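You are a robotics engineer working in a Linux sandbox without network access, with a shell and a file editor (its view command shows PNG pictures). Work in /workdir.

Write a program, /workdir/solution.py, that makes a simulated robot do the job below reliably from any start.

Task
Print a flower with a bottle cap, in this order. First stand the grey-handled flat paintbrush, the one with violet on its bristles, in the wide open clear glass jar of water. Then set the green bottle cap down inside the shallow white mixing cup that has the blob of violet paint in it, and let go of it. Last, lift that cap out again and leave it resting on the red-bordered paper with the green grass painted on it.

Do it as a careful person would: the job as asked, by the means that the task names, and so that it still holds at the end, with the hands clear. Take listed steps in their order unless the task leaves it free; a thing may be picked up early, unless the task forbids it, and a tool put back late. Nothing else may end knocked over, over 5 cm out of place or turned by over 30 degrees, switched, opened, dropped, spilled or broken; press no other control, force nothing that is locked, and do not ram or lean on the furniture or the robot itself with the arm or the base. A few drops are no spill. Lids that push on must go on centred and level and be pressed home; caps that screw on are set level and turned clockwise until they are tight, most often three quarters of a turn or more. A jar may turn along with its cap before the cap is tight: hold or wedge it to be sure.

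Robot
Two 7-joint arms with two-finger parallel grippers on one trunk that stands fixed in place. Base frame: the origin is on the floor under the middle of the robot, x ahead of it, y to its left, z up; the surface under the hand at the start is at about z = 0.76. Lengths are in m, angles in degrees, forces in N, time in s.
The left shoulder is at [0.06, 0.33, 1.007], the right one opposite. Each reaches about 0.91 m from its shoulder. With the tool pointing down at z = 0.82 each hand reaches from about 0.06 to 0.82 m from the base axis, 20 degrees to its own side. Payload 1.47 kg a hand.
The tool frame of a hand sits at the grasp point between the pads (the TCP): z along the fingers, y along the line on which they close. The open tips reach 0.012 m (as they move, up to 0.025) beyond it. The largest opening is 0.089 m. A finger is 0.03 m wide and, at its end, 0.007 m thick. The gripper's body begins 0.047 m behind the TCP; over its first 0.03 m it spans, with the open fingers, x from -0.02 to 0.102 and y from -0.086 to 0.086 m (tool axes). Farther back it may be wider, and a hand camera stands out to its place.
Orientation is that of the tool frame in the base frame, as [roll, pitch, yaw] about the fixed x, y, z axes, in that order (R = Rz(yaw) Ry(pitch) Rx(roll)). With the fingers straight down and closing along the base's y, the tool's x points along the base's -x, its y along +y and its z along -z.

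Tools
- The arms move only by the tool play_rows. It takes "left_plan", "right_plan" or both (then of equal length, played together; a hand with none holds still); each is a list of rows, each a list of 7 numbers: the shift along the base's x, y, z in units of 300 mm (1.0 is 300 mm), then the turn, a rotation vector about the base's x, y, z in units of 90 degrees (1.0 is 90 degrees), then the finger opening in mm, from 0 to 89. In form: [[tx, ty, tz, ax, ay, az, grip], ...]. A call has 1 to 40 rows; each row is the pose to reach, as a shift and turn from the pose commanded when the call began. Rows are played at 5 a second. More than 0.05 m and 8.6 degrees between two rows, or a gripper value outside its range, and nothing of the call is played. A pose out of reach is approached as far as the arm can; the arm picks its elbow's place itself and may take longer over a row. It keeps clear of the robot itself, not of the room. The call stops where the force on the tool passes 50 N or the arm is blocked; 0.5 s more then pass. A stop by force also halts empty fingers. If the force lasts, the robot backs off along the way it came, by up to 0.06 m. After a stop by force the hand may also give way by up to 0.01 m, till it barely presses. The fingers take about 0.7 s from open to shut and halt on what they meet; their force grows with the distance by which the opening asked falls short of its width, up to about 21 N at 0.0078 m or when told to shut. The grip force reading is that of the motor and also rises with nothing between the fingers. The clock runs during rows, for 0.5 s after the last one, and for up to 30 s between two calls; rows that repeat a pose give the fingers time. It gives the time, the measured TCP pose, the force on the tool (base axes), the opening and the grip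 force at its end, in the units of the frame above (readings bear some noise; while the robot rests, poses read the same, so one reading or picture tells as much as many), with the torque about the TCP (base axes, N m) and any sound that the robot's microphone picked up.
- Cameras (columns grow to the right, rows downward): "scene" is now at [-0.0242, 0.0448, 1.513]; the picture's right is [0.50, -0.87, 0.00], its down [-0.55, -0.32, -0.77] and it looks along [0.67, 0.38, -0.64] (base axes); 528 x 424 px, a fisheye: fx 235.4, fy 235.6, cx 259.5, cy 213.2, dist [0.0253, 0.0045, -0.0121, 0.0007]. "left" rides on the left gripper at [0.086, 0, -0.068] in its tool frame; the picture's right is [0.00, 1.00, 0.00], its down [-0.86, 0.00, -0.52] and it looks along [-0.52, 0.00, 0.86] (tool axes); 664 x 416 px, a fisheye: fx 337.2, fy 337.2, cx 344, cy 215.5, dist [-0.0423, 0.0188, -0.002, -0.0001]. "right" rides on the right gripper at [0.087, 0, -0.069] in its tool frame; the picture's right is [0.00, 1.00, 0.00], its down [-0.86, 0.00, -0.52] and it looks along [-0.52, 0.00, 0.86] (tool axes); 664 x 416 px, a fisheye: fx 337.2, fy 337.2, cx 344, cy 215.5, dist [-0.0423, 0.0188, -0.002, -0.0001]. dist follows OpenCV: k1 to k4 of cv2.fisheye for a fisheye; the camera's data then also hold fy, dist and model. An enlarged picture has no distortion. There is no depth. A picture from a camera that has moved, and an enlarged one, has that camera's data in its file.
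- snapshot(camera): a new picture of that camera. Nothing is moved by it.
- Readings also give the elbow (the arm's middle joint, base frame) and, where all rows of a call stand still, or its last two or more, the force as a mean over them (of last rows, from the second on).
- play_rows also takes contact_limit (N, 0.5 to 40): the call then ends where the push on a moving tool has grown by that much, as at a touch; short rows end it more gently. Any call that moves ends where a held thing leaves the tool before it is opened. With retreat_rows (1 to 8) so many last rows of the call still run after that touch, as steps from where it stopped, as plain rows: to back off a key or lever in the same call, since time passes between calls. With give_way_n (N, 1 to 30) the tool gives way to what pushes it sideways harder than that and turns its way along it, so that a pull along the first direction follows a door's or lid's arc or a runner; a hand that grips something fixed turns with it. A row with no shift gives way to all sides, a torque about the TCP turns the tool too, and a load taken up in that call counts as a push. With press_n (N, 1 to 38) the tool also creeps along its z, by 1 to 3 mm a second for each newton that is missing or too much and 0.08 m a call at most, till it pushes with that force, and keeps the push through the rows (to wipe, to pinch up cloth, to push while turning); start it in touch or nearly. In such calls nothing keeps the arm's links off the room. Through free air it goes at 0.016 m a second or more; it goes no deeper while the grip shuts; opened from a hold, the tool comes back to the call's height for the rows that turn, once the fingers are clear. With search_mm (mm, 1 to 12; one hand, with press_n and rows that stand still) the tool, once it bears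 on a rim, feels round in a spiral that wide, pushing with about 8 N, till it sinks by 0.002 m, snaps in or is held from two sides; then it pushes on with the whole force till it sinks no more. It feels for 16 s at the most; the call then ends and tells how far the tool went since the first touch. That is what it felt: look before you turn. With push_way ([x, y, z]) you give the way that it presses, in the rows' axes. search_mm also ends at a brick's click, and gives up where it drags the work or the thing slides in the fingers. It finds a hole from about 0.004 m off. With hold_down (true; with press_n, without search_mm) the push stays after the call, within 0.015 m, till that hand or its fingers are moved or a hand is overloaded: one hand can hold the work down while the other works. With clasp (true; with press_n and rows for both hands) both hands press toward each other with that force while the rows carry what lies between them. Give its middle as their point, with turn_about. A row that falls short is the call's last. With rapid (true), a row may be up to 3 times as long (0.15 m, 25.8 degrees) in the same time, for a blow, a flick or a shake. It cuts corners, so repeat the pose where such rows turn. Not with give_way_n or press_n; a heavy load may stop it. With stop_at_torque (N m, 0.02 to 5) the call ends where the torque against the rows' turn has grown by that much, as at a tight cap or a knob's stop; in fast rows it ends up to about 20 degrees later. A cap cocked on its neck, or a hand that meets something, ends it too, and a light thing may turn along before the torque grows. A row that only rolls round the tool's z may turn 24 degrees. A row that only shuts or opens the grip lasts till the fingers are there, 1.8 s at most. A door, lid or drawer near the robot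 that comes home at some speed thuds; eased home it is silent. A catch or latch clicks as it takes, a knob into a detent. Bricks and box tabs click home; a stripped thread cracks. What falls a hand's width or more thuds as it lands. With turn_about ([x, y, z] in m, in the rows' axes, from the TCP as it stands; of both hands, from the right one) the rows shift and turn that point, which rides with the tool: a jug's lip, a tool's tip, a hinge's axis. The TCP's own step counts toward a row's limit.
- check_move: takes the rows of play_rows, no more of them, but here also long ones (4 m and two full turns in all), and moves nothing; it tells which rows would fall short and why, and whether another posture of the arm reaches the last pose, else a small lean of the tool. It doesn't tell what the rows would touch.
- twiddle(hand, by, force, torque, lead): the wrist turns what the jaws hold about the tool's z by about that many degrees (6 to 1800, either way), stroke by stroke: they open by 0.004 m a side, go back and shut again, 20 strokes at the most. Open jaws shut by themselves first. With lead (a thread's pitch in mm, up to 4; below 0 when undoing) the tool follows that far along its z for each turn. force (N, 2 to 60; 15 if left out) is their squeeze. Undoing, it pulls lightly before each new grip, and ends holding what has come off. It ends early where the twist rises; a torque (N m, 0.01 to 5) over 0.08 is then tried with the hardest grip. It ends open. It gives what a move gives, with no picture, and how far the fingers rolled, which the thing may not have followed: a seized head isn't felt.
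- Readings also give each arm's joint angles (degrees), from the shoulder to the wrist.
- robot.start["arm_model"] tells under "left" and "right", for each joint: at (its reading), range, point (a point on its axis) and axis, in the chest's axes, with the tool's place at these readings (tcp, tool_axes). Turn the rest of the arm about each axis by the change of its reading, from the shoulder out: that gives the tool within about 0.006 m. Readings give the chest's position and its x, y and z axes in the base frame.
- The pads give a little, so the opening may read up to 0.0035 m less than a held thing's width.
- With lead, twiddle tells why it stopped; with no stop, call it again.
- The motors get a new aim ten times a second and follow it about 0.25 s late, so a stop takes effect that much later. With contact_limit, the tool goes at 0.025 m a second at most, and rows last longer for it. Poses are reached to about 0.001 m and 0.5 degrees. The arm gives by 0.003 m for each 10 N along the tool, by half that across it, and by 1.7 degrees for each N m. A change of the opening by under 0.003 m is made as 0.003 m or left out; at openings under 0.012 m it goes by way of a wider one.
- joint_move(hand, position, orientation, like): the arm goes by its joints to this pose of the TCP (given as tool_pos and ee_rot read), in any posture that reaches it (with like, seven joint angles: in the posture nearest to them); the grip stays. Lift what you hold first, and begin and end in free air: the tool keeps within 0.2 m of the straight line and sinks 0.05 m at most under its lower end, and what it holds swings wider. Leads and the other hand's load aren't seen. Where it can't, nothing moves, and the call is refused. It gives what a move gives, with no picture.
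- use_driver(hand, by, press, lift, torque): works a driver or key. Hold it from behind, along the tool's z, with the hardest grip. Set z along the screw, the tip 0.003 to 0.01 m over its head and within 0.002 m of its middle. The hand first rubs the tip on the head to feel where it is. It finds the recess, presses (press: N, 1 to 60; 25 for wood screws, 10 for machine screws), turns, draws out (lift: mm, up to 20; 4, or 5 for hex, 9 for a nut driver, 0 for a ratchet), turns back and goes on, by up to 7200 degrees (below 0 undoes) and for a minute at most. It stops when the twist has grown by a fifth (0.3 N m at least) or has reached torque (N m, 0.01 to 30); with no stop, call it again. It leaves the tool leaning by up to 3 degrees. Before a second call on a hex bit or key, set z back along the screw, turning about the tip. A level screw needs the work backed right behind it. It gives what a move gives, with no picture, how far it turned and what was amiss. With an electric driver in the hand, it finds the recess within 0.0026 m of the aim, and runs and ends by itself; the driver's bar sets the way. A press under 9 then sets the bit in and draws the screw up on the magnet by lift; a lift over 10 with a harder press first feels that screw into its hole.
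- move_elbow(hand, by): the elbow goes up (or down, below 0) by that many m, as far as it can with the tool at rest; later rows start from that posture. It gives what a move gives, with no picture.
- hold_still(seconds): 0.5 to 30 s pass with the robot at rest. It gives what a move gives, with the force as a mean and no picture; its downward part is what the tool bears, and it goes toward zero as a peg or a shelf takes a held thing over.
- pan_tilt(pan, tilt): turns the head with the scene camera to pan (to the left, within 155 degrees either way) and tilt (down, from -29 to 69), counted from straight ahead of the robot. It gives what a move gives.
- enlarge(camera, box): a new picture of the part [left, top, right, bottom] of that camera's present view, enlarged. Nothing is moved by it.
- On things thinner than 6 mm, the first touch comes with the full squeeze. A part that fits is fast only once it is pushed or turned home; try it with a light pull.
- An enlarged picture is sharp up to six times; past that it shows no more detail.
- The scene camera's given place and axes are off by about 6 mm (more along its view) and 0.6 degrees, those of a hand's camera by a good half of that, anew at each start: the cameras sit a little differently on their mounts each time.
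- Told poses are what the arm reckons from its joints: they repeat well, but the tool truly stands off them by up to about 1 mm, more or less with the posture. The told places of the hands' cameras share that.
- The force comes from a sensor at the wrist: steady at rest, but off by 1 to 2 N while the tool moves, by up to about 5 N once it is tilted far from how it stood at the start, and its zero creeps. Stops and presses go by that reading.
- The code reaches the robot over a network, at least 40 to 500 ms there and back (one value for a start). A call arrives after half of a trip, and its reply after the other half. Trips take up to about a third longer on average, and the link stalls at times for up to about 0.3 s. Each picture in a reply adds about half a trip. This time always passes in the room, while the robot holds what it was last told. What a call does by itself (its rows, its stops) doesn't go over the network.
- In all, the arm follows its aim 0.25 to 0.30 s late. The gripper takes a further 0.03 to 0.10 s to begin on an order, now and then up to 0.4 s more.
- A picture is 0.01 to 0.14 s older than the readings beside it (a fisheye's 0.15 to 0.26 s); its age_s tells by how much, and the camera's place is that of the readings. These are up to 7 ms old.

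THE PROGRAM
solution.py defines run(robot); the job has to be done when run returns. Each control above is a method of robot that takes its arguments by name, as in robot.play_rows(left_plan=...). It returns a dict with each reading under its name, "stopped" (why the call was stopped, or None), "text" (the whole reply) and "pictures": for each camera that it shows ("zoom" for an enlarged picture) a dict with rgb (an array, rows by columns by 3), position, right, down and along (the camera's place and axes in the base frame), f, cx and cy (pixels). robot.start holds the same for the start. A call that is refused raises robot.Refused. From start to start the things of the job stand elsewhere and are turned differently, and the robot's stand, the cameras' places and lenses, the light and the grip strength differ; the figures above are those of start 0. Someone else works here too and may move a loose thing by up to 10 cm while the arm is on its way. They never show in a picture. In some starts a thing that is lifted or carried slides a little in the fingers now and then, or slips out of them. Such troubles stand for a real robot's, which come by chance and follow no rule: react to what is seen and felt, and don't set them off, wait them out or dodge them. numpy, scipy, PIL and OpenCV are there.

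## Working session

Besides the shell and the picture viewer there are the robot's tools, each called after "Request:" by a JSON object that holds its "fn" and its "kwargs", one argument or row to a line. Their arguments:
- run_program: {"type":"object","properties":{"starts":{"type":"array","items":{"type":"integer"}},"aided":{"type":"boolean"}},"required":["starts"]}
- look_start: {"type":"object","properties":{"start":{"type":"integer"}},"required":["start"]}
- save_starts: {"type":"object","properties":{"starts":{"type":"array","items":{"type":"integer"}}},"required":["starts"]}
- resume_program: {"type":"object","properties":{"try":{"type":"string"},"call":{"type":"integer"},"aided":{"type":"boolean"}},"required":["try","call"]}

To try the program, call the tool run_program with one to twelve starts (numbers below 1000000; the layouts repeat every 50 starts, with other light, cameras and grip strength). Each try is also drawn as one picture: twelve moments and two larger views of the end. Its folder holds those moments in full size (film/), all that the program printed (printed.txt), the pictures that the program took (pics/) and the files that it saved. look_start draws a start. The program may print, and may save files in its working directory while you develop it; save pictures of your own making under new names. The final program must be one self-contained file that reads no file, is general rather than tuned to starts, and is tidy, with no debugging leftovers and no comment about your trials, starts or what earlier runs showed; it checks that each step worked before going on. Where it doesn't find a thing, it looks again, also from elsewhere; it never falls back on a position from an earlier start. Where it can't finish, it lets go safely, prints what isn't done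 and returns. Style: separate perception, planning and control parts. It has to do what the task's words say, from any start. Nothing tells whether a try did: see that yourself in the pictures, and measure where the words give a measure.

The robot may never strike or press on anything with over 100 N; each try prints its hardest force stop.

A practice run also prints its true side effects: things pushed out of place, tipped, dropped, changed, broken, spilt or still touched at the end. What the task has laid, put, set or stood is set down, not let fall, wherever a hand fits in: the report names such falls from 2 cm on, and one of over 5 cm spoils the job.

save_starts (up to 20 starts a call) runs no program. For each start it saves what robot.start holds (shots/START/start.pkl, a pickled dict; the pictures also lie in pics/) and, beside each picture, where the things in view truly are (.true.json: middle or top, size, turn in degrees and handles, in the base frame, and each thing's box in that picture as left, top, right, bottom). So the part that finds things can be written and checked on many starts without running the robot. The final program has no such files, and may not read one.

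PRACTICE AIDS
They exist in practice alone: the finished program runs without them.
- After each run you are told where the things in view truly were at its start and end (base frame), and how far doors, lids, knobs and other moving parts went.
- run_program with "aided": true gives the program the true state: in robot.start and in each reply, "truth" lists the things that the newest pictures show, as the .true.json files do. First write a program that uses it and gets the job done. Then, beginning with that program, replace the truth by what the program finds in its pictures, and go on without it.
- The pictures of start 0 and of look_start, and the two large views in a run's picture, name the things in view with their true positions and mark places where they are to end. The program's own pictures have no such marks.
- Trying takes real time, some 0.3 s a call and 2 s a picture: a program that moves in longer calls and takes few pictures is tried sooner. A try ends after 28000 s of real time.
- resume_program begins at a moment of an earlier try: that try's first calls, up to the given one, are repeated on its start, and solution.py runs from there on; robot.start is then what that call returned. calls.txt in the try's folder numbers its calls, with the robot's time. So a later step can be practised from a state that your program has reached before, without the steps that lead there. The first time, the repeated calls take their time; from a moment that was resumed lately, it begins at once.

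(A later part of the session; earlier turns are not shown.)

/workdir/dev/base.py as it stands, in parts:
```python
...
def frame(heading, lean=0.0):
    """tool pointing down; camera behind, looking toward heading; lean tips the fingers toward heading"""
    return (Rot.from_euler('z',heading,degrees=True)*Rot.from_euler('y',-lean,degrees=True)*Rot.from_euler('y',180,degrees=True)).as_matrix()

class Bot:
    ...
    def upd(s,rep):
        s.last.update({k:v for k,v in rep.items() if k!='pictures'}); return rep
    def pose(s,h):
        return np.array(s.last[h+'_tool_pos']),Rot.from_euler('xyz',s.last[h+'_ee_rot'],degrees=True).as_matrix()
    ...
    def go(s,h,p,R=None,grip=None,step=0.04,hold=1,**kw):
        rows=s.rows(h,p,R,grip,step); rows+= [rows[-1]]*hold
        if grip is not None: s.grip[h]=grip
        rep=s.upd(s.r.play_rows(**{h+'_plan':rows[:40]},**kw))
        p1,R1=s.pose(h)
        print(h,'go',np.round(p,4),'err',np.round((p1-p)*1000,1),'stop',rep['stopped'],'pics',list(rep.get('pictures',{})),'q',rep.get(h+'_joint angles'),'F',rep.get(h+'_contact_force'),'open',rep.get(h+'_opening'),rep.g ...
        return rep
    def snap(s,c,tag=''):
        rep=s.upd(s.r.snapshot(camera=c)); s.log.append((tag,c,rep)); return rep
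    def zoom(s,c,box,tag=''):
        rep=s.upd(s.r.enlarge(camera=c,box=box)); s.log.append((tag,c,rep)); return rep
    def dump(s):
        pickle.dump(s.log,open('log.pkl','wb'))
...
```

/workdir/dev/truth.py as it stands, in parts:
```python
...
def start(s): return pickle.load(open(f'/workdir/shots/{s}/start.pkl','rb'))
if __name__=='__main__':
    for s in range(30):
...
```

Request:
{"fn": "run_program", "kwargs": {
  "starts": [0],
  "aided": true
}}

```text
start 0: the program ran to its end; ended at 15 s after 18 calls; force stops 0; side effects: none; picture: runs/004_start0/film.png
truly, at the start (base frame, m): wide flat paintbrush middle [0.563, -0.021, 0.794], turned 66.0 degrees; water jar middle [0.804, -0.168, 0.804], turned 31.0 degrees; bottle cap middle [0.449, 0.388, 0.766], turned -7.0 degrees; mixing cup middle [0.583, 0.013, 0.775], turned -90.0 degrees; grass painting middle [0.611, 0.099, 0.76], its own corners [[0.537, 0.203, 0.76], [0.54, -0.008, 0.76], [0.688, -0.005, 0.76], [0.687, 0.205, 0.76]], 100% lying open; spare mixing cup middle [0.61, -0.205, 0.775], turned -50.0 degrees
truly, at the end (base frame, m): wide flat paintbrush middle [0.563, -0.021, 0.794], turned 66.0 degrees; water jar middle [0.804, -0.168, 0.804], turned 31.0 degrees; bottle cap middle [0.449, 0.388, 0.766], turned -7.0 degrees; mixing cup middle [0.583, 0.013, 0.775], turned -90.0 degrees; grass painting middle [0.611, 0.099, 0.76], its own corners [[0.537, 0.203, 0.76], [0.54, -0.008, 0.76], [0.688, -0.005, 0.76], [0.687, 0.205, 0.76]], 100% lying open; spare mixing cup middle [0.61, -0.205, 0.775], turned -50.0 degrees; blank drawing sheet middle [0.595, 0.485, 0.76], its own corners [[0.514, 0.584, 0.76], [0.529, 0.375, 0.76], [0.676, 0.385,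 0.76], [0.662, 0.595, 0.76]], 100% lying open; round paintbrush middle [0.622, -0.3, 0.771], turned 0.0 degrees; brush rest middle [0.675, -0.32, 0.77], turned -90.0 degrees; paint jar lid middle [0.64, 0.315, 0.765], turned -70.0 degrees; water bottle cap middle [0.9, -0.07, 0.867], turned -90.0 degrees; thick round paintbrush middle [0.912, -0.241, 0.843], turned 87.0 degrees; small water bottle middle [0.9, -0.07, 0.816], turned -90.0 degrees; fine liner brush middle [0.62, -0.34, 0.77], turned 0.0 degrees; narrow flat paintbrush middle [0.929, -0.277, 0.838], turned -91.0 degrees; brush pot middle [0.92, -0.26, 0.809], turned -90.0 degrees
truly, parts that move: spare paint drawer slides from 0 (shut) to 320 (open) mm: 0 at the start, 0 to 0 on the way, 0 at the end
oot_top_z': [0.76, 0.791]}, {'name': 'grass painting', 'centre': [0.611, 0.099, 0.76], 'corners': [[0.688, -0.005, 0.76], [0.687, 0.205, 0.76], [0.537, 0.203, 0.76], [0.54, -0.008, 0.76]], 'top_z': 0.76, 'own_corners': [[0.537, 0.203, 0.76], [0.54, -0.008, 0.76], [0.688, -0.005, 0.76], [0.687, 0.205, 0.76]], 'lies_open': 1.0}, {'name': 'spare mixing cup', 'centre': [0.61, -0.205, 0.775], 'size': [0.085, 0.085, 0.03], 'yaw': -50.0, 'tilt': 0, 'foot_top_z': [0.76, 0.79]}]
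left go [0.449 0.388 0.86 ] err [-0.3  0.4 -0.3] stop None pics [] q [66.7, -18.4, -74.8, 140.9, -24.6, 46.9, -169.9] F [0.0, -0.5, 0.4] open 0.0888 0.1
t: 2.8
left_tool_pos: [0.4487, 0.3884, 0.8597]
left_ee_rot: [-180.0, 0.0, -180.0]
left_contact_force: [0.0, -0.5, 0.4]
left_moment: [0.07, 0.0, 0.0]
left_opening: 0.0888
left_grip_force: 0.1
left_joint angles: [66.7, -18.4, -74.8, 140.9, -24.6, 46.9, -169.9]
left_elbow: [0.0749, 0.423, 1.2887]
right_tool_pos: [0.3647, -0.1428, 1.1113]
right_ee_rot: [-180.0, 0.0, -180.0]
right_contact_force: [0.5, -0.2, 0.3]
right_moment: [0.04, 0.08, 0.0]
right_opening: 0.0888
right_grip_force: 0.1
right_joint angles: [58.0, -24.6, -20.0, 115.4, -8.2, 87.9, -140.0]
right_elbow: [0.0341, -0.4051, 1.2939]
left joints allow a turn about the tool's z of: [30.0, -360.0]
chest position: [0.0001, 0.0001, 1.0071]
chest axes: [[1.0, 0.0, 0.0], [0.0, 1.0, 0.0], [0.0, 0.0, 1.0]]
head pan, tilt: [29.9, 39.7]
taken
3.99 times; it has an f, cx and cy of its own {'position': array([0.3635, 0.3889, 0.9279]), 'right': array([3.e-04, 1.e+00, 5.e-04]), 'down': array([ 8.556e-01, -5.000e-04,  5.176e-01]), 'along': array([ 5.176e-01,  3.000e-04, -8.556e-01]), 'f': 1343.8, 'cx': 331.8, 'cy': 355.3, 'age_s': 0.202, 'rgb': (664, 664, 3)}
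right go [ 0.563 -0.021  0.9  ] err [-0.3 -0.7 -0.7] stop None pics [] q [50.1, 28.2, -22.8, 92.6, 12.0, 61.7, -156.0] F [0.4, 0.2, 0.6] open 0.0888 0.2
right go [0.583 0.013 0.86 ] err [0.2 0.6 0.7] stop None pics [] q [40.5, 50.7, -18.4, 59.8, 20.9, 85.1, -157.5] F [0.1, 0.3, 0.5] open 0.0888 0.0
right go [ 0.543 -0.037  0.9  ] err [-0.9 -0.2 -0.4] stop None pics [] q [25.9, 9.5, 5.3, 127.2, -3.6, 18.5, -176.0] F [0.3, 0.3, 0.1] open 0.0888 0.1
right go [ 0.684 -0.168  0.97 ] err [0.4 0.  0.3] stop None pics [] q [18.5, 23.7, -3.4, 89.5, -3.3, 52.7, -162.5] F [0.6, -0.1, 0.2] open 0.0888 0.1
right go [ 0.704 -0.168  0.93 ] err [ 0.4  0.6 -0.1] stop None pics [] q [51.6, 28.3, -45.7, 116.0, -43.6, -8.1, -115.4] F [0.1, 0.2, -0.2] open 0.0888 0.1
```

```bash
cd /workdir; ls runs/004_start0 runs/004_start0/pics; cat runs/004_start0/calls.txt; cat > dev/mont.py <<'E'
import cv2,sys,numpy as np
def mont(files,out,cols=2,w=664,label=True):
    ims=[]
    for f in files:
        im=cv2.imread(f) if isinstance(f,str) else f
        im=cv2.resize(im,(w,int(im.shape[0]*w/im.shape[1])),interpolation=cv2.INTER_AREA if im.shape[1]>w else cv2.INTER_CUBIC)
        if label and isinstance(f,str): cv2.putText(im,f[-32:],(4,14),0,0.45,(0,0,255),1)
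        ims.append(im)
    rows=[]
    for i in range(0,len(ims),cols):
        r=ims[i:i+cols]; H=max(x.shape[0] for x in r)
        r=[np.pad(x,((0,H-x.shape[0]),(0,0),(0,0))) for x in r]
        r+= [np.zeros_like(r[0])]*(cols-len(r))
        rows.append(np.hstack(r))
    cv2.imwrite(out,np.vstack(rows))
if __name__=='__main__':
    mont(sys.argv[4:],sys.argv[1],int(sys.argv[2]),int(sys.argv[3]))
E
F=(runs/004_start0/pics/*.png); echo ${F[@]}; python3 dev/mont.py view/a.png 2 664 ${F[@]:3:6}; python3 dev/mont.py view/b.png 2 664 ${F[@]:9:6}
```

```text
runs/004_start0:
calls.txt
film
film.png
log.pkl
pics
printed.txt
solution.py

runs/004_start0/pics:
000_left.json
000_left.png
000_right.json
000_right.png
000_scene.json
000_scene.png
002_left.json
002_left.png
003_zoom.json
003_zoom.png
006_right.json
006_right.png
007_zoom.json
007_zoom.png
009_right.json
009_right.png
010_zoom.json
010_zoom.png
012_right.json
012_right.png
013_zoom.json
013_zoom.png
016_right.json
016_right.png
017_zoom.json
017_zoom.png
019_right.json
019_right.png
020_zoom.json
020_zoom.png
1 2.8 s play_rows
2 3.0 s snapshot
3 3.1 s enlarge
4 5.7 s play_rows
5 5.8 s snapshot
6 6.0 s enlarge
7 7.4 s play_rows
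8 7.5 s snapshot
9 7.7 s enlarge
10 10.0 s play_rows
11 10.2 s snapshot
12 10.3 s enlarge
13 12.6 s play_rows
14 12.7 s snapshot
15 12.8 s enlarge
16 14.9 s play_rows
17 15.1 s snapshot
18 15.2 s enlarge
runs/004_start0/pics/000_left.png runs/004_start0/pics/000_right.png runs/004_start0/pics/000_scene.png runs/004_start0/pics/002_left.png runs/004_start0/pics/003_zoom.png runs/004_start0/pics/006_right.png runs/004_start0/pics/007_zoom.png runs/004_start0/pics/009_right.png runs/004_start0/pics/010_zoom.png runs/004_start0/pics/012_right.png runs/004_start0/pics/013_zoom.png runs/004_start0/pics/016_right.png runs/004_start0/pics/017_zoom.png runs/004_start0/pics/019_right.png runs/004_start0/pics/020_zoom.png
```

View /workdir/view/a.png

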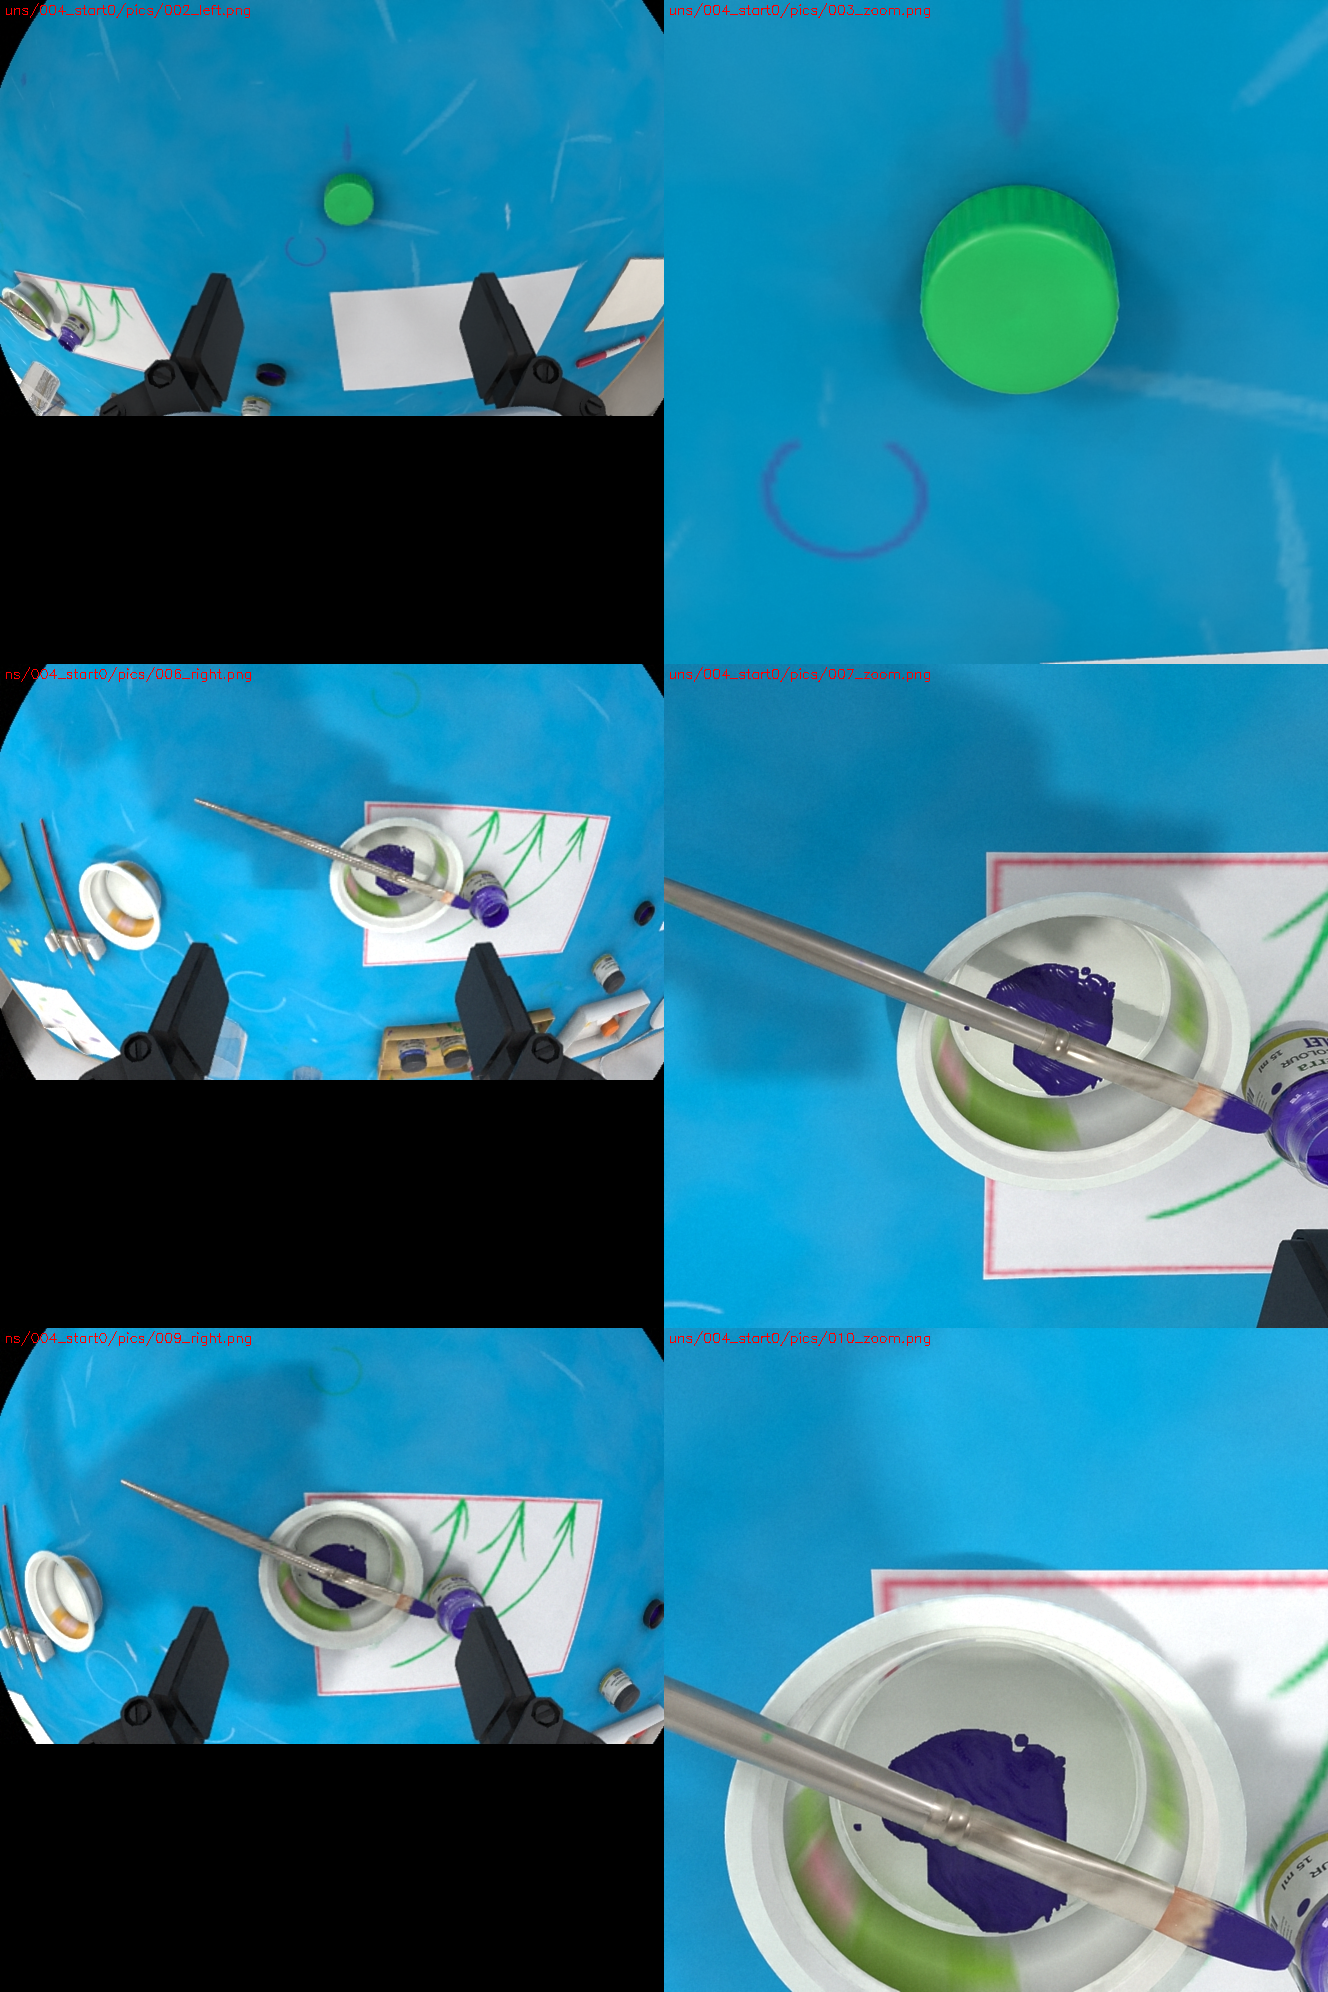

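View /workdir/view/b.png

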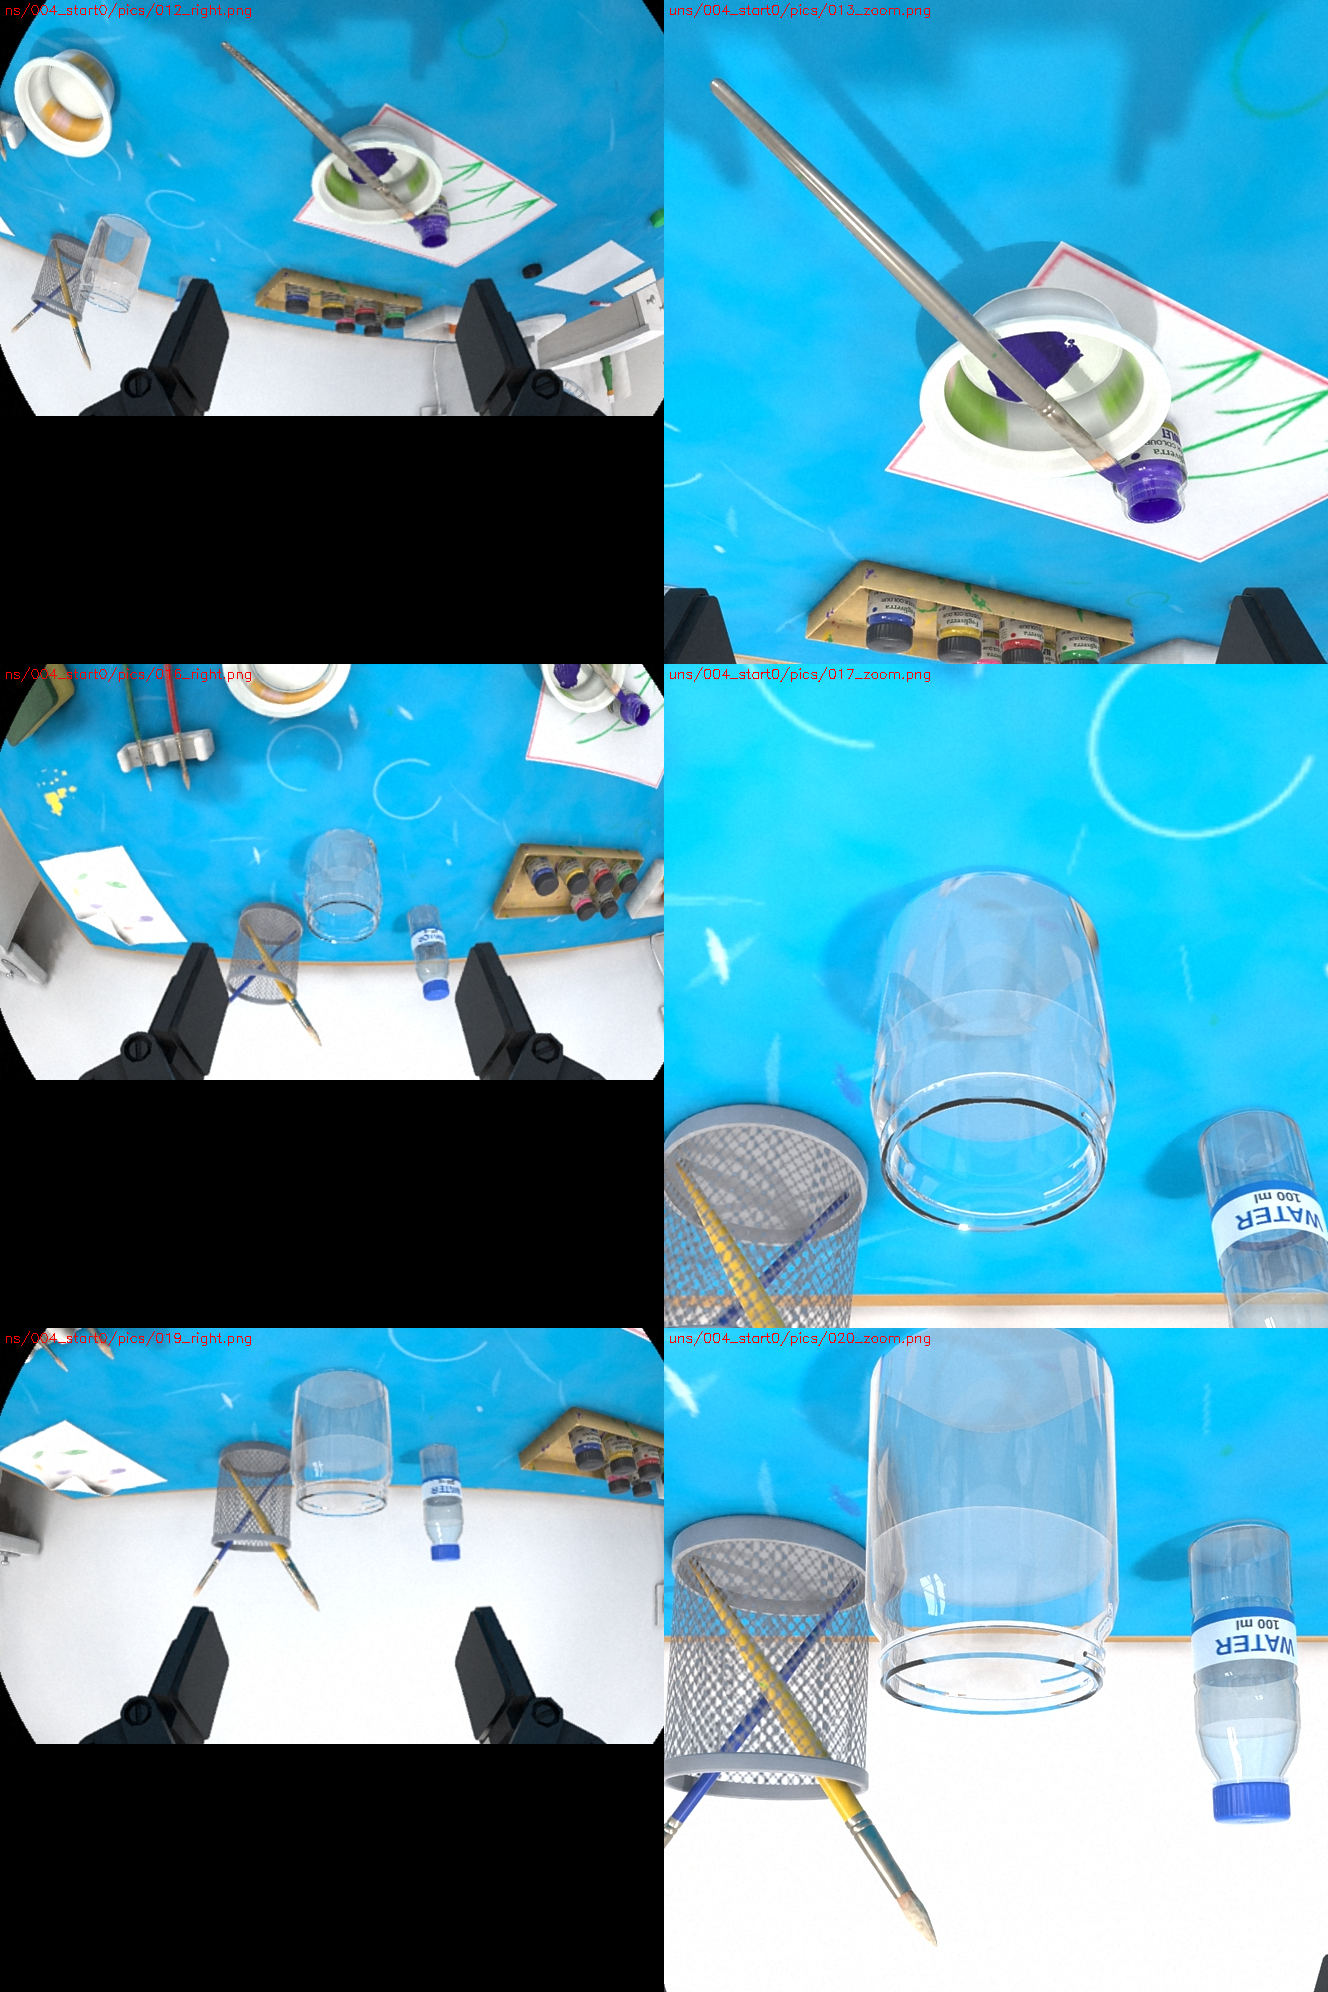

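```bash
cd /workdir; cat dev/base.py > solution.py; cat >> solution.py <<'E'
def run(robot):
    b=Bot(robot)
    b.go('right',[0.40,-0.15,0.95],frame(-90))
    b.go('right',[0.40,-0.15,0.95],frame(-90))
    b.go('left',[0.40,0.10,0.95],frame(-40))
    b.go('left',[0.40,0.10,0.93],frame(-90,35))
    for g in (89,50,36,28,6):
        b.go('right',[0.40,-0.15,0.95],frame(-90),grip=g,hold=4)
        r=b.snap('left',f'f{g}')
        if g in (36,):
            b.zoom('left',[244,130,444,330],f'f{g}')
    b.go('right',[0.40,-0.15,0.95],frame(-180),grip=36)
    b.zoom('left',[244,130,444,330],f'side')
    b.go('left',[0.40,0.20,1.05],frame(-40))
    for g in (89,60,45,36,28,15,0):
        b.go('right',[0.40,-0.15,0.795],frame(-180),grip=g,hold=4)
        r=b.go('right',[0.40,-0.15,0.765],step=0.002,contact_limit=3)
        print(g,r['right_tool_pos'],r['stopped'])
    print(r['text'])
    b.go('right',[0.40,-0.15,0.95],frame(-114))
    for tgt in ([0.9,-0.23,0.89],[0.98,-0.23,0.89]):
      for hd,ln in ((0,60),(-20,60),(0,45)):
        rows=b.rows('right',tgt,frame(hd,ln),step=1,turn=200)
        r=robot.check_move(right_plan=rows); print({k:v for k,v in r.items()})
    b.dump()
E
```

```text
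(no output)
```

Request:
{"fn": "run_program", "kwargs": {
  "starts": [0]
}}

```text
start 0: the program ran to its end; ended at 55 s after 39 calls; force stops 0; side effects: none; picture: runs/005_start0/film.png
truly, at the start (base frame, m): wide flat paintbrush middle [0.563, -0.021, 0.794], turned 66.0 degrees; water jar middle [0.804, -0.168, 0.804], turned 31.0 degrees; bottle cap middle [0.449, 0.388, 0.766], turned -7.0 degrees; mixing cup middle [0.583, 0.013, 0.775], turned -90.0 degrees; grass painting middle [0.611, 0.099, 0.76], its own corners [[0.537, 0.203, 0.76], [0.54, -0.008, 0.76], [0.688, -0.005, 0.76], [0.687, 0.205, 0.76]], 100% lying open; spare mixing cup middle [0.61, -0.205, 0.775], turned -50.0 degrees
truly, at the end (base frame, m): wide flat paintbrush middle [0.563, -0.021, 0.794], turned 66.0 degrees; water jar middle [0.804, -0.168, 0.804], turned 31.0 degrees; mixing cup middle [0.583, 0.013, 0.775], turned -90.0 degrees; grass painting middle [0.611, 0.099, 0.76], its own corners [[0.537, 0.203, 0.76], [0.54, -0.008, 0.76], [0.688, -0.005, 0.76], [0.687, 0.205, 0.76]], 100% lying open; spare mixing cup middle [0.61, -0.205, 0.775], turned -50.0 degrees; round paintbrush middle [0.622, -0.3, 0.771], turned 0.0 degrees; spare paint drawer middle [0.453, -0.28, 0.656], slid to 0.0 (shut 0.0, open 0.32); fine liner brush middle [0.62, -0.34, 0.77], turned 0.0 degrees; violet paint jar middle [0.605, 0.083, 0.779], turned -98.0 degrees; brush rest middle [0.675, -0.32, 0.77], turned -90.0 degrees; sponge middle [0.58, -0.46, 0.776]
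truly, parts that move: spare paint drawer slides from 0 (shut) to 320 (open) mm: 0 at the start, 0 to 0 on the way, 0 at the end
nded pose now lies on the row's line, as far along as the tool got
t: 52.0
left_tool_pos: [0.3998, 0.2002, 1.0503]
left_ee_rot: [-179.9, -0.1, 140.0]
left_contact_force: [0.4, -0.1, 0.1]
left_moment: [0.0, 0.04, 0.01]
left_opening: 0.0888
left_grip_force: 0.0
left_joint angles: [125.9, -78.8, -49.0, 118.4, -57.0, 118.3, -142.9]
left_elbow: [0.2571, 0.534, 1.0981]
right_tool_pos: [0.4003, -0.1498, 0.7844]
right_ee_rot: [180.0, 0.0, 0.0]
right_contact_force: [0.6, 0.2, 1.0]
right_moment: [-0.01, 0.07, -0.01]
right_opening: 0.0
right_grip_force: 16.9
right_joint angles: [27.3, 4.8, 0.6, 146.5, -0.1, 28.7, 28.0]
right_elbow: [0.1279, -0.2941, 1.2949]
right joints allow a turn about the tool's z of: [150.0, -200.0]
chest position: [0.0001, 0.0001, 1.0071]
chest axes: [[1.0, 0.0, 0.0], [0.0, 1.0, 0.0], [0.0, 0.0, 1.0]]
head pan, tilt: [29.9, 39.7]
stopped in row 7 (right hand): the force on the tool changed by as much as was asked; the commanded pose now lies on the row's line, as far along as the tool got
right go [ 0.4  -0.15  0.95] err [-0.3 -0.6  0.1] stop None pics [] q [30.1, -15.5, -2.2, 136.0, -0.5, 59.2, -37.7] F [0.3, 0.1, 0.3] open 0.0 17.2
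{'stopped': None, 'text': 'every row is in reach', 'every row is in reach': '', 'pictures': {}}
{'stopped': None, 'text': 'every row is in reach', 'every row is in reach': '', 'pictures': {}}
{'stopped': None, 'text': 'every row is in reach', 'every row is in reach': '', 'pictures': {}}
{'stopped': None, 'text': 'right hand would fall short: row 1 (row 1: the arm is stretched; short by 0.033 m and 7.0 degrees; no clear posture reaches the last pose from here)', 'right hand would fall short': 'row 1 (row 1: the arm is stretched; short by 0.033 m and 7.0 degrees; no clear posture reaches the last pose from here)', 'pictures': {}}
{'stopped': None, 'text': 'right hand would fall short: row 1 (row 1: the arm is stretched; short by 0.058 m and 10.0 degrees; no clear posture reaches the last pose from here)', 'right hand would fall short': 'row 1 (row 1: the arm is stretched; short by 0.058 m and 10.0 degrees; no clear posture reaches the last pose from here)', 'pictures': {}}
{'stopped': None, 'text': 'right hand would fall short: row 1 (row 1: the arm is stretched; short by 0.062 m and 13.0 degrees; no clear posture reaches the last pose from here)', 'right hand would fall short': 'row 1 (row 1: the arm is stretched; short by 0.062 m and 13.0 degrees; no clear posture reaches the last pose from here)', 'pictures': {}}
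```

```bash
cd /workdir; grep -E "^[0-9]+ \[" runs/005_start0/printed.txt | cut -c1-60; head -8 runs/005_start0/printed.txt; F=(runs/005_start0/pics/*.png); echo ${F[@]}; python3 dev/mont.py view/a.png 2 664 ${F[5]} ${F[7]} ${F[6]} ${F[9]}
```

```text
89 [0.4001, -0.1499, 0.7726] stopped in row 14 (right hand):
60 [0.3993, -0.1504, 0.7813] stopped in row 9 (right hand): 
45 [0.4007, -0.1497, 0.7837] stopped in row 7 (right hand): 
36 [0.4004, -0.1497, 0.7845] stopped in row 7 (right hand): 
28 [0.3997, -0.1499, 0.7852] stopped in row 8 (right hand): 
15 [0.3996, -0.15, 0.7854] stopped in row 7 (right hand): th
0 [0.4003, -0.1498, 0.7844] stopped in row 7 (right hand): t
right go [ 0.4  -0.15  0.95] err [ 0.2 -0.3  0. ] stop None pics [] q [40.6, -15.3, -12.0, 135.3, -3.5, 60.0, -59.1] F [-0.1, 0.1, 0.4] open 0.0888 0.1
right go [ 0.4  -0.15  0.95] err [-0.7  0.6  0. ] stop None pics [] q [40.6, -15.7, -11.9, 135.8, -3.6, 59.4, -59.0] F [0.0, -0.2, 0.4] open 0.0888 0.2
left go [0.4  0.1  0.95] err [-0.1 -0.1 -0.4] stop None pics [] q [85.5, -15.2, -48.4, 130.3, -12.8, 60.8, -175.4] F [-0.1, -0.6, 0.2] open 0.0888 0.0
left go [0.4  0.1  0.93] err [-0.3 -0.7  5.1] stop None pics [] q [125.9, -115.9, -60.1, 140.4, -84.2, 101.6, -175.5] F [0.0, -0.2, 0.1] open 0.0888 0.1
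right go [ 0.4  -0.15  0.95] err [ 0.  -0.2  0. ] stop None pics [] q [40.6, -15.3, -11.7, 135.3, -4.0, 60.0, -58.7] F [0.5, 0.0, 0.0] open 0.0888 0.0
right go [ 0.4  -0.15  0.95] err [0.  0.2 0. ] stop None pics [] q [40.5, -15.7, -11.9, 135.8, -3.6, 59.4, -59.1] F [0.0, -0.1, 0.0] open 0.05 0.0
right go [ 0.4  -0.15  0.95] err [0.  0.1 0. ] stop None pics [] q [40.5, -15.7, -11.9, 135.8, -3.6, 59.4, -59.1] F [-0.1, -0.1, 0.2] open 0.036 0.0
right go [ 0.4  -0.15  0.95] err [0.1 0.2 0. ] stop None pics [] q [40.6, -15.3, -12.0, 135.3, -3.5, 60.0, -59.2] F [0.2, -0.3, 0.1] open 0.028 0.1
runs/005_start0/pics/000_left.png runs/005_start0/pics/000_right.png runs/005_start0/pics/000_scene.png runs/005_start0/pics/007_left.png runs/005_start0/pics/010_left.png runs/005_start0/pics/012_left.png runs/005_start0/pics/013_zoom.png runs/005_start0/pics/015_left.png runs/005_start0/pics/018_left.png runs/005_start0/pics/020_zoom.png
```

View /workdir/view/a.png

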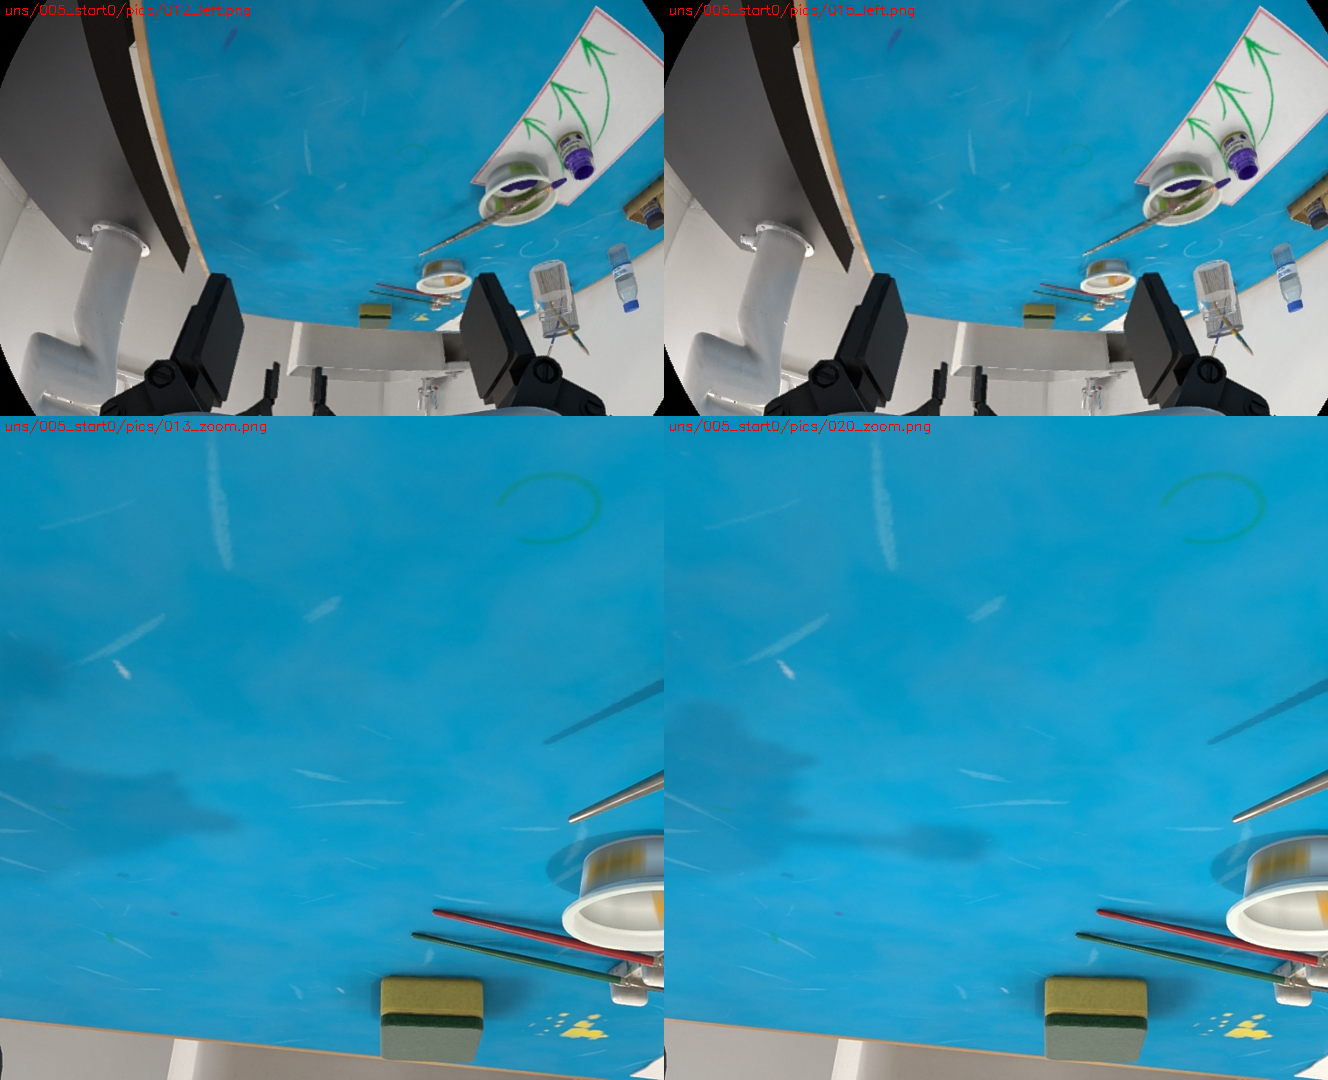

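```bash
cd /workdir; cat >> dev/base.py <<'E'
def project(c,P):
    P=np.asarray(P,float); q=(P-np.array(c['position']))@np.array([c['right'],c['down'],c['along']]).T
    r=np.hypot(q[...,0],q[...,1])+1e-12
    if c.get('model')=='fisheye':
        th=np.arctan2(r,q[...,2]); k=c['dist']; t2=th*th
        s=th*(1+t2*(k[0]+t2*(k[1]+t2*(k[2]+t2*k[3]))))/r
    else: s=1/np.maximum(q[...,2],1e-6)
    return np.stack([c['cx']+c['f']*s*q[...,0],c['cy']+c.get('fy',c['f'])*s*q[...,1]],-1)
def camnow(b,h):
    c0=b.r.start['pictures'][h]; p0=np.array(b.r.start[h+'_tool_pos']); R0=Rot.from_euler('xyz',b.r.start[h+'_ee_rot'],degrees=True).as_matrix()
    p,R=b.pose(h); D=R@R0.T; c=dict(c0)
    c['position']=p+D@(c0['position']-p0)
    for k in ('right','down','along'): c[k]=D@c0[k]
    return c
def zoomat(b,h,P,rad,tag='',c=None):
    c=c or camnow(b,h); u,v=project(c,P); r=c['f']*rad/np.linalg.norm(np.array(P)-c['position'])
    H,W=c['rgb'].shape[:2]
    return b.zoom(h,[int(max(0,u-r)),int(max(0,v-r)),int(min(W,u+r)),int(min(H,v+r))],tag)
E
cat dev/base.py > solution.py; cat >> solution.py <<'E'
def run(robot):
    b=Bot(robot)
    b.go('left',[0.40,0.3,1.0],frame(0))
    b.upd(robot.pan_tilt(pan=0,tilt=30))
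    sc=b.snap('scene')['pictures']['scene']
    P=np.array([0.40,-0.05,1.15])
    b.go('right',P,frame(-90),grip=6)
    b.go('right',P,frame(-90,30),grip=6)
    b.go('right',P,frame(-90,-45),grip=6)
    zoomat(b,'scene',P+[0,-0.05,0.05],0.16,'h1',sc)
    b.go('right',P,frame(-180,-45),grip=6)
    zoomat(b,'scene',P+[-0.05,0,0.05],0.16,'h2',sc)
    b.go('right',P,frame(-90,0),grip=6)
    zoomat(b,'scene',P+[0,0,0.05],0.16,'h3',sc)
    b.go('right',P,frame(-180,45),grip=34)
    zoomat(b,'scene',P+[0,0,0.03],0.10,'h4',sc)
    b.go('right',P,frame(-90,0),grip=89)
    b.go('right',[0.62,-0.25,1.05],frame(0,15),grip=89)
    r=zoomat(b,'right',[0.88,-0.27,0.85],0.17,'far')
    print(r['truth'])
    b.go('right',[0.72,-0.40,1.05],frame(0,10),grip=89)
    r=zoomat(b,'right',[0.88,-0.27,0.85],0.17,'far')
    print(r['truth'])
    b.dump()
E
```

```text
(no output)
```

Request:
{"fn": "run_program", "kwargs": {
  "starts": [22],
  "aided": true
}}

```text
start 22: the program ran to its end; ended at 36 s after 18 calls; force stops 0; side effects: none; picture: runs/006_start22/film.png
truly, at the start (base frame, m): wide flat paintbrush middle [0.513, -0.121, 0.794], turned 66.0 degrees; water jar middle [0.938, -0.252, 0.804], turned 171.0 degrees; bottle cap middle [0.71, 0.353, 0.766], turned -36.0 degrees; mixing cup middle [0.533, -0.087, 0.775], turned -90.0 degrees; grass painting middle [0.561, -0.001, 0.76], its own corners [[0.487, 0.103, 0.76], [0.49, -0.108, 0.76], [0.638, -0.105, 0.76], [0.637, 0.105, 0.76]], 100% lying open; paint jar lid middle [0.59, 0.215, 0.765], turned -70.0 degrees; violet paint jar middle [0.555, -0.017, 0.779], turned -98.0 degrees
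truly, at the end (base frame, m): wide flat paintbrush middle [0.513, -0.121, 0.794], turned 66.0 degrees; water jar middle [0.938, -0.252, 0.804], turned 171.0 degrees; bottle cap middle [0.71, 0.353, 0.766], turned -36.0 degrees; mixing cup middle [0.533, -0.087, 0.775], turned -90.0 degrees; grass painting middle [0.561, -0.001, 0.76], its own corners [[0.487, 0.103, 0.76], [0.49, -0.108, 0.76], [0.638, -0.105, 0.76], [0.637, 0.105, 0.76]], 100% lying open; thick round paintbrush middle [0.862, -0.341, 0.843], turned 87.0 degrees; narrow flat paintbrush middle [0.879, -0.377, 0.838], turned -91.0 degrees; blank drawing sheet middle [0.545, 0.385, 0.76], its own corners [[0.464, 0.484, 0.76], [0.479, 0.275, 0.76], [0.626, 0.285, 0.76], [0.612, 0.495, 0.76]], 100% lying open; brush pot middle [0.87, -0.36, 0.809], turned -90.0 degrees; brush rest middle [0.625, -0.42, 0.77], turned -90.0 degrees; round paintbrush middle [0.572, -0.4, 0.771], turned 0.0 degrees; paint jar lid middle [0.59, 0.215, 0.765], turned -70.0 degrees; water bottle cap middle [0.85, -0.17, 0.867], turned -90.0 degrees; fine liner brush middle [0.57, -0.44, 0.77], turned 0.0 degrees; spare mixing cup middle [0.56, -0.305, 0.775], turned -50.0 degrees; paint jar lid middle [0.665, 0.185, 0.794], turned -80.0 degrees
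0.8]}, {'name': 'water jar', 'centre': [0.938, -0.252, 0.804], 'size': [0.068, 0.068, 0.088], 'yaw': 171.0, 'tilt': 0, 'foot_top_z': [0.76, 0.848]}, {'name': 'bottle cap', 'centre': [0.71, 0.353, 0.766], 'size': [0.028, 0.028, 0.013], 'yaw': -36.0, 'tilt': 0, 'foot_top_z': [0.76, 0.773]}, {'name': 'mixing cup', 'centre': [0.533, -0.087, 0.775], 'size': [0.085, 0.085, 0.03], 'yaw': -90.0, 'tilt': 0, 'foot_top_z': [0.76, 0.791]}, {'name': 'grass painting', 'centre': [0.561, -0.001, 0.76], 'corners': [[0.638, -0.105, 0.76], [0.637, 0.105, 0.76], [0.487, 0.103, 0.76], [0.49, -0.108, 0.76]], 'top_z': 0.76, 'own_corners': [[0.487, 0.103, 0.76], [0.49, -0.108, 0.76], [0.638, -0.105, 0.76], [0.637, 0.105, 0.76]], 'lies_open': 1.0}, {'name': 'thick round paintbrush', 'centre': [0.862, -0.341, 0.843], 'size': [0.187, 0.01, 0.01], 'yaw': 87.0, 'tilt': 59, 'foot_top_z': [0.761, 0.924]}, {'name': 'narrow flat paintbrush', 'centre': [0.879, -0.377, 0.838], 'size': [0.176, 0.007, 0.006], 'yaw': -91.0, 'tilt': 57, 'foot_top_z': [0.762, 0.913]}, {'name': 'blank drawing sheet', 'centre': [0.545, 0.385, 0.76], 'corners': [[0.626, 0.285, 0.76], [0.612, 0.495, 0.76], [0.464, 0.484, 0.76], [0.479, 0.275, 0.76]], 'top_z': 0.76, 'own_corners': [[0.464, 0.484, 0.76], [0.479, 0.275, 0.76], [0.626, 0.285, 0.76], [0.612, 0.495, 0.76]], 'lies_open': 1.0}, {'name': 'brush pot', 'centre': [0.87, -0.36, 0.809], 'size': [0.08, 0.08, 0.098], 'yaw': -90.0, 'tilt': 0, 'foot_top_z': [0.76, 0.858]}, {'name': 'brush rest', 'centre': [0.625, -0.42, 0.77], 'size': [0.09, 0.022, 0.021], 'yaw': -90.0, 'tilt': 0, 'foot_top_z': [0.76, 0.781]}, {'name': 'round paintbrush', 'centre': [0.572, -0.4, 0.771], 'size': [0.18, 0.006, 0.006], 'yaw': 0.0, 'tilt': 6, 'foot_top_z': [0.759, 0.782]}, {'name': 'paint jar lid', 'centre':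 [0.59, 0.215, 0.765], 'size': [0.029, 0.029, 0.01], 'yaw': -70.0, 'tilt': 180, 'foot_top_z': [0.76, 0.77]}, {'name': 'water bottle cap', 'centre': [0.85, -0.17, 0.867], 'size': [0.028, 0.028, 0.013], 'yaw': -90.0, 'tilt': 0, 'foot_top_z': [0.861, 0.874]}, {'name': 'fine liner brush', 'centre': [0.57, -0.44, 0.77], 'size': [0.177, 0.005, 0.005], 'yaw': 0.0, 'tilt': 6, 'foot_top_z': [0.759, 0.781]}, {'name': 'spare mixing cup', 'centre': [0.56, -0.305, 0.775], 'size': [0.085, 0.085, 0.03], 'yaw': -50.0, 'tilt': 0, 'foot_top_z': [0.76, 0.79]}, {'name': 'paint jar lid', 'centre': [0.665, 0.185, 0.794], 'size': [0.029, 0.029, 0.01], 'yaw': -80.0, 'tilt': 0, 'foot_top_z': [0.789, 0.799]}]
```

```bash
cd /workdir; python3 dev/mont.py view/a.png 3 560 runs/006_start22/pics/*zoom.png
```

```text
(no output)
```

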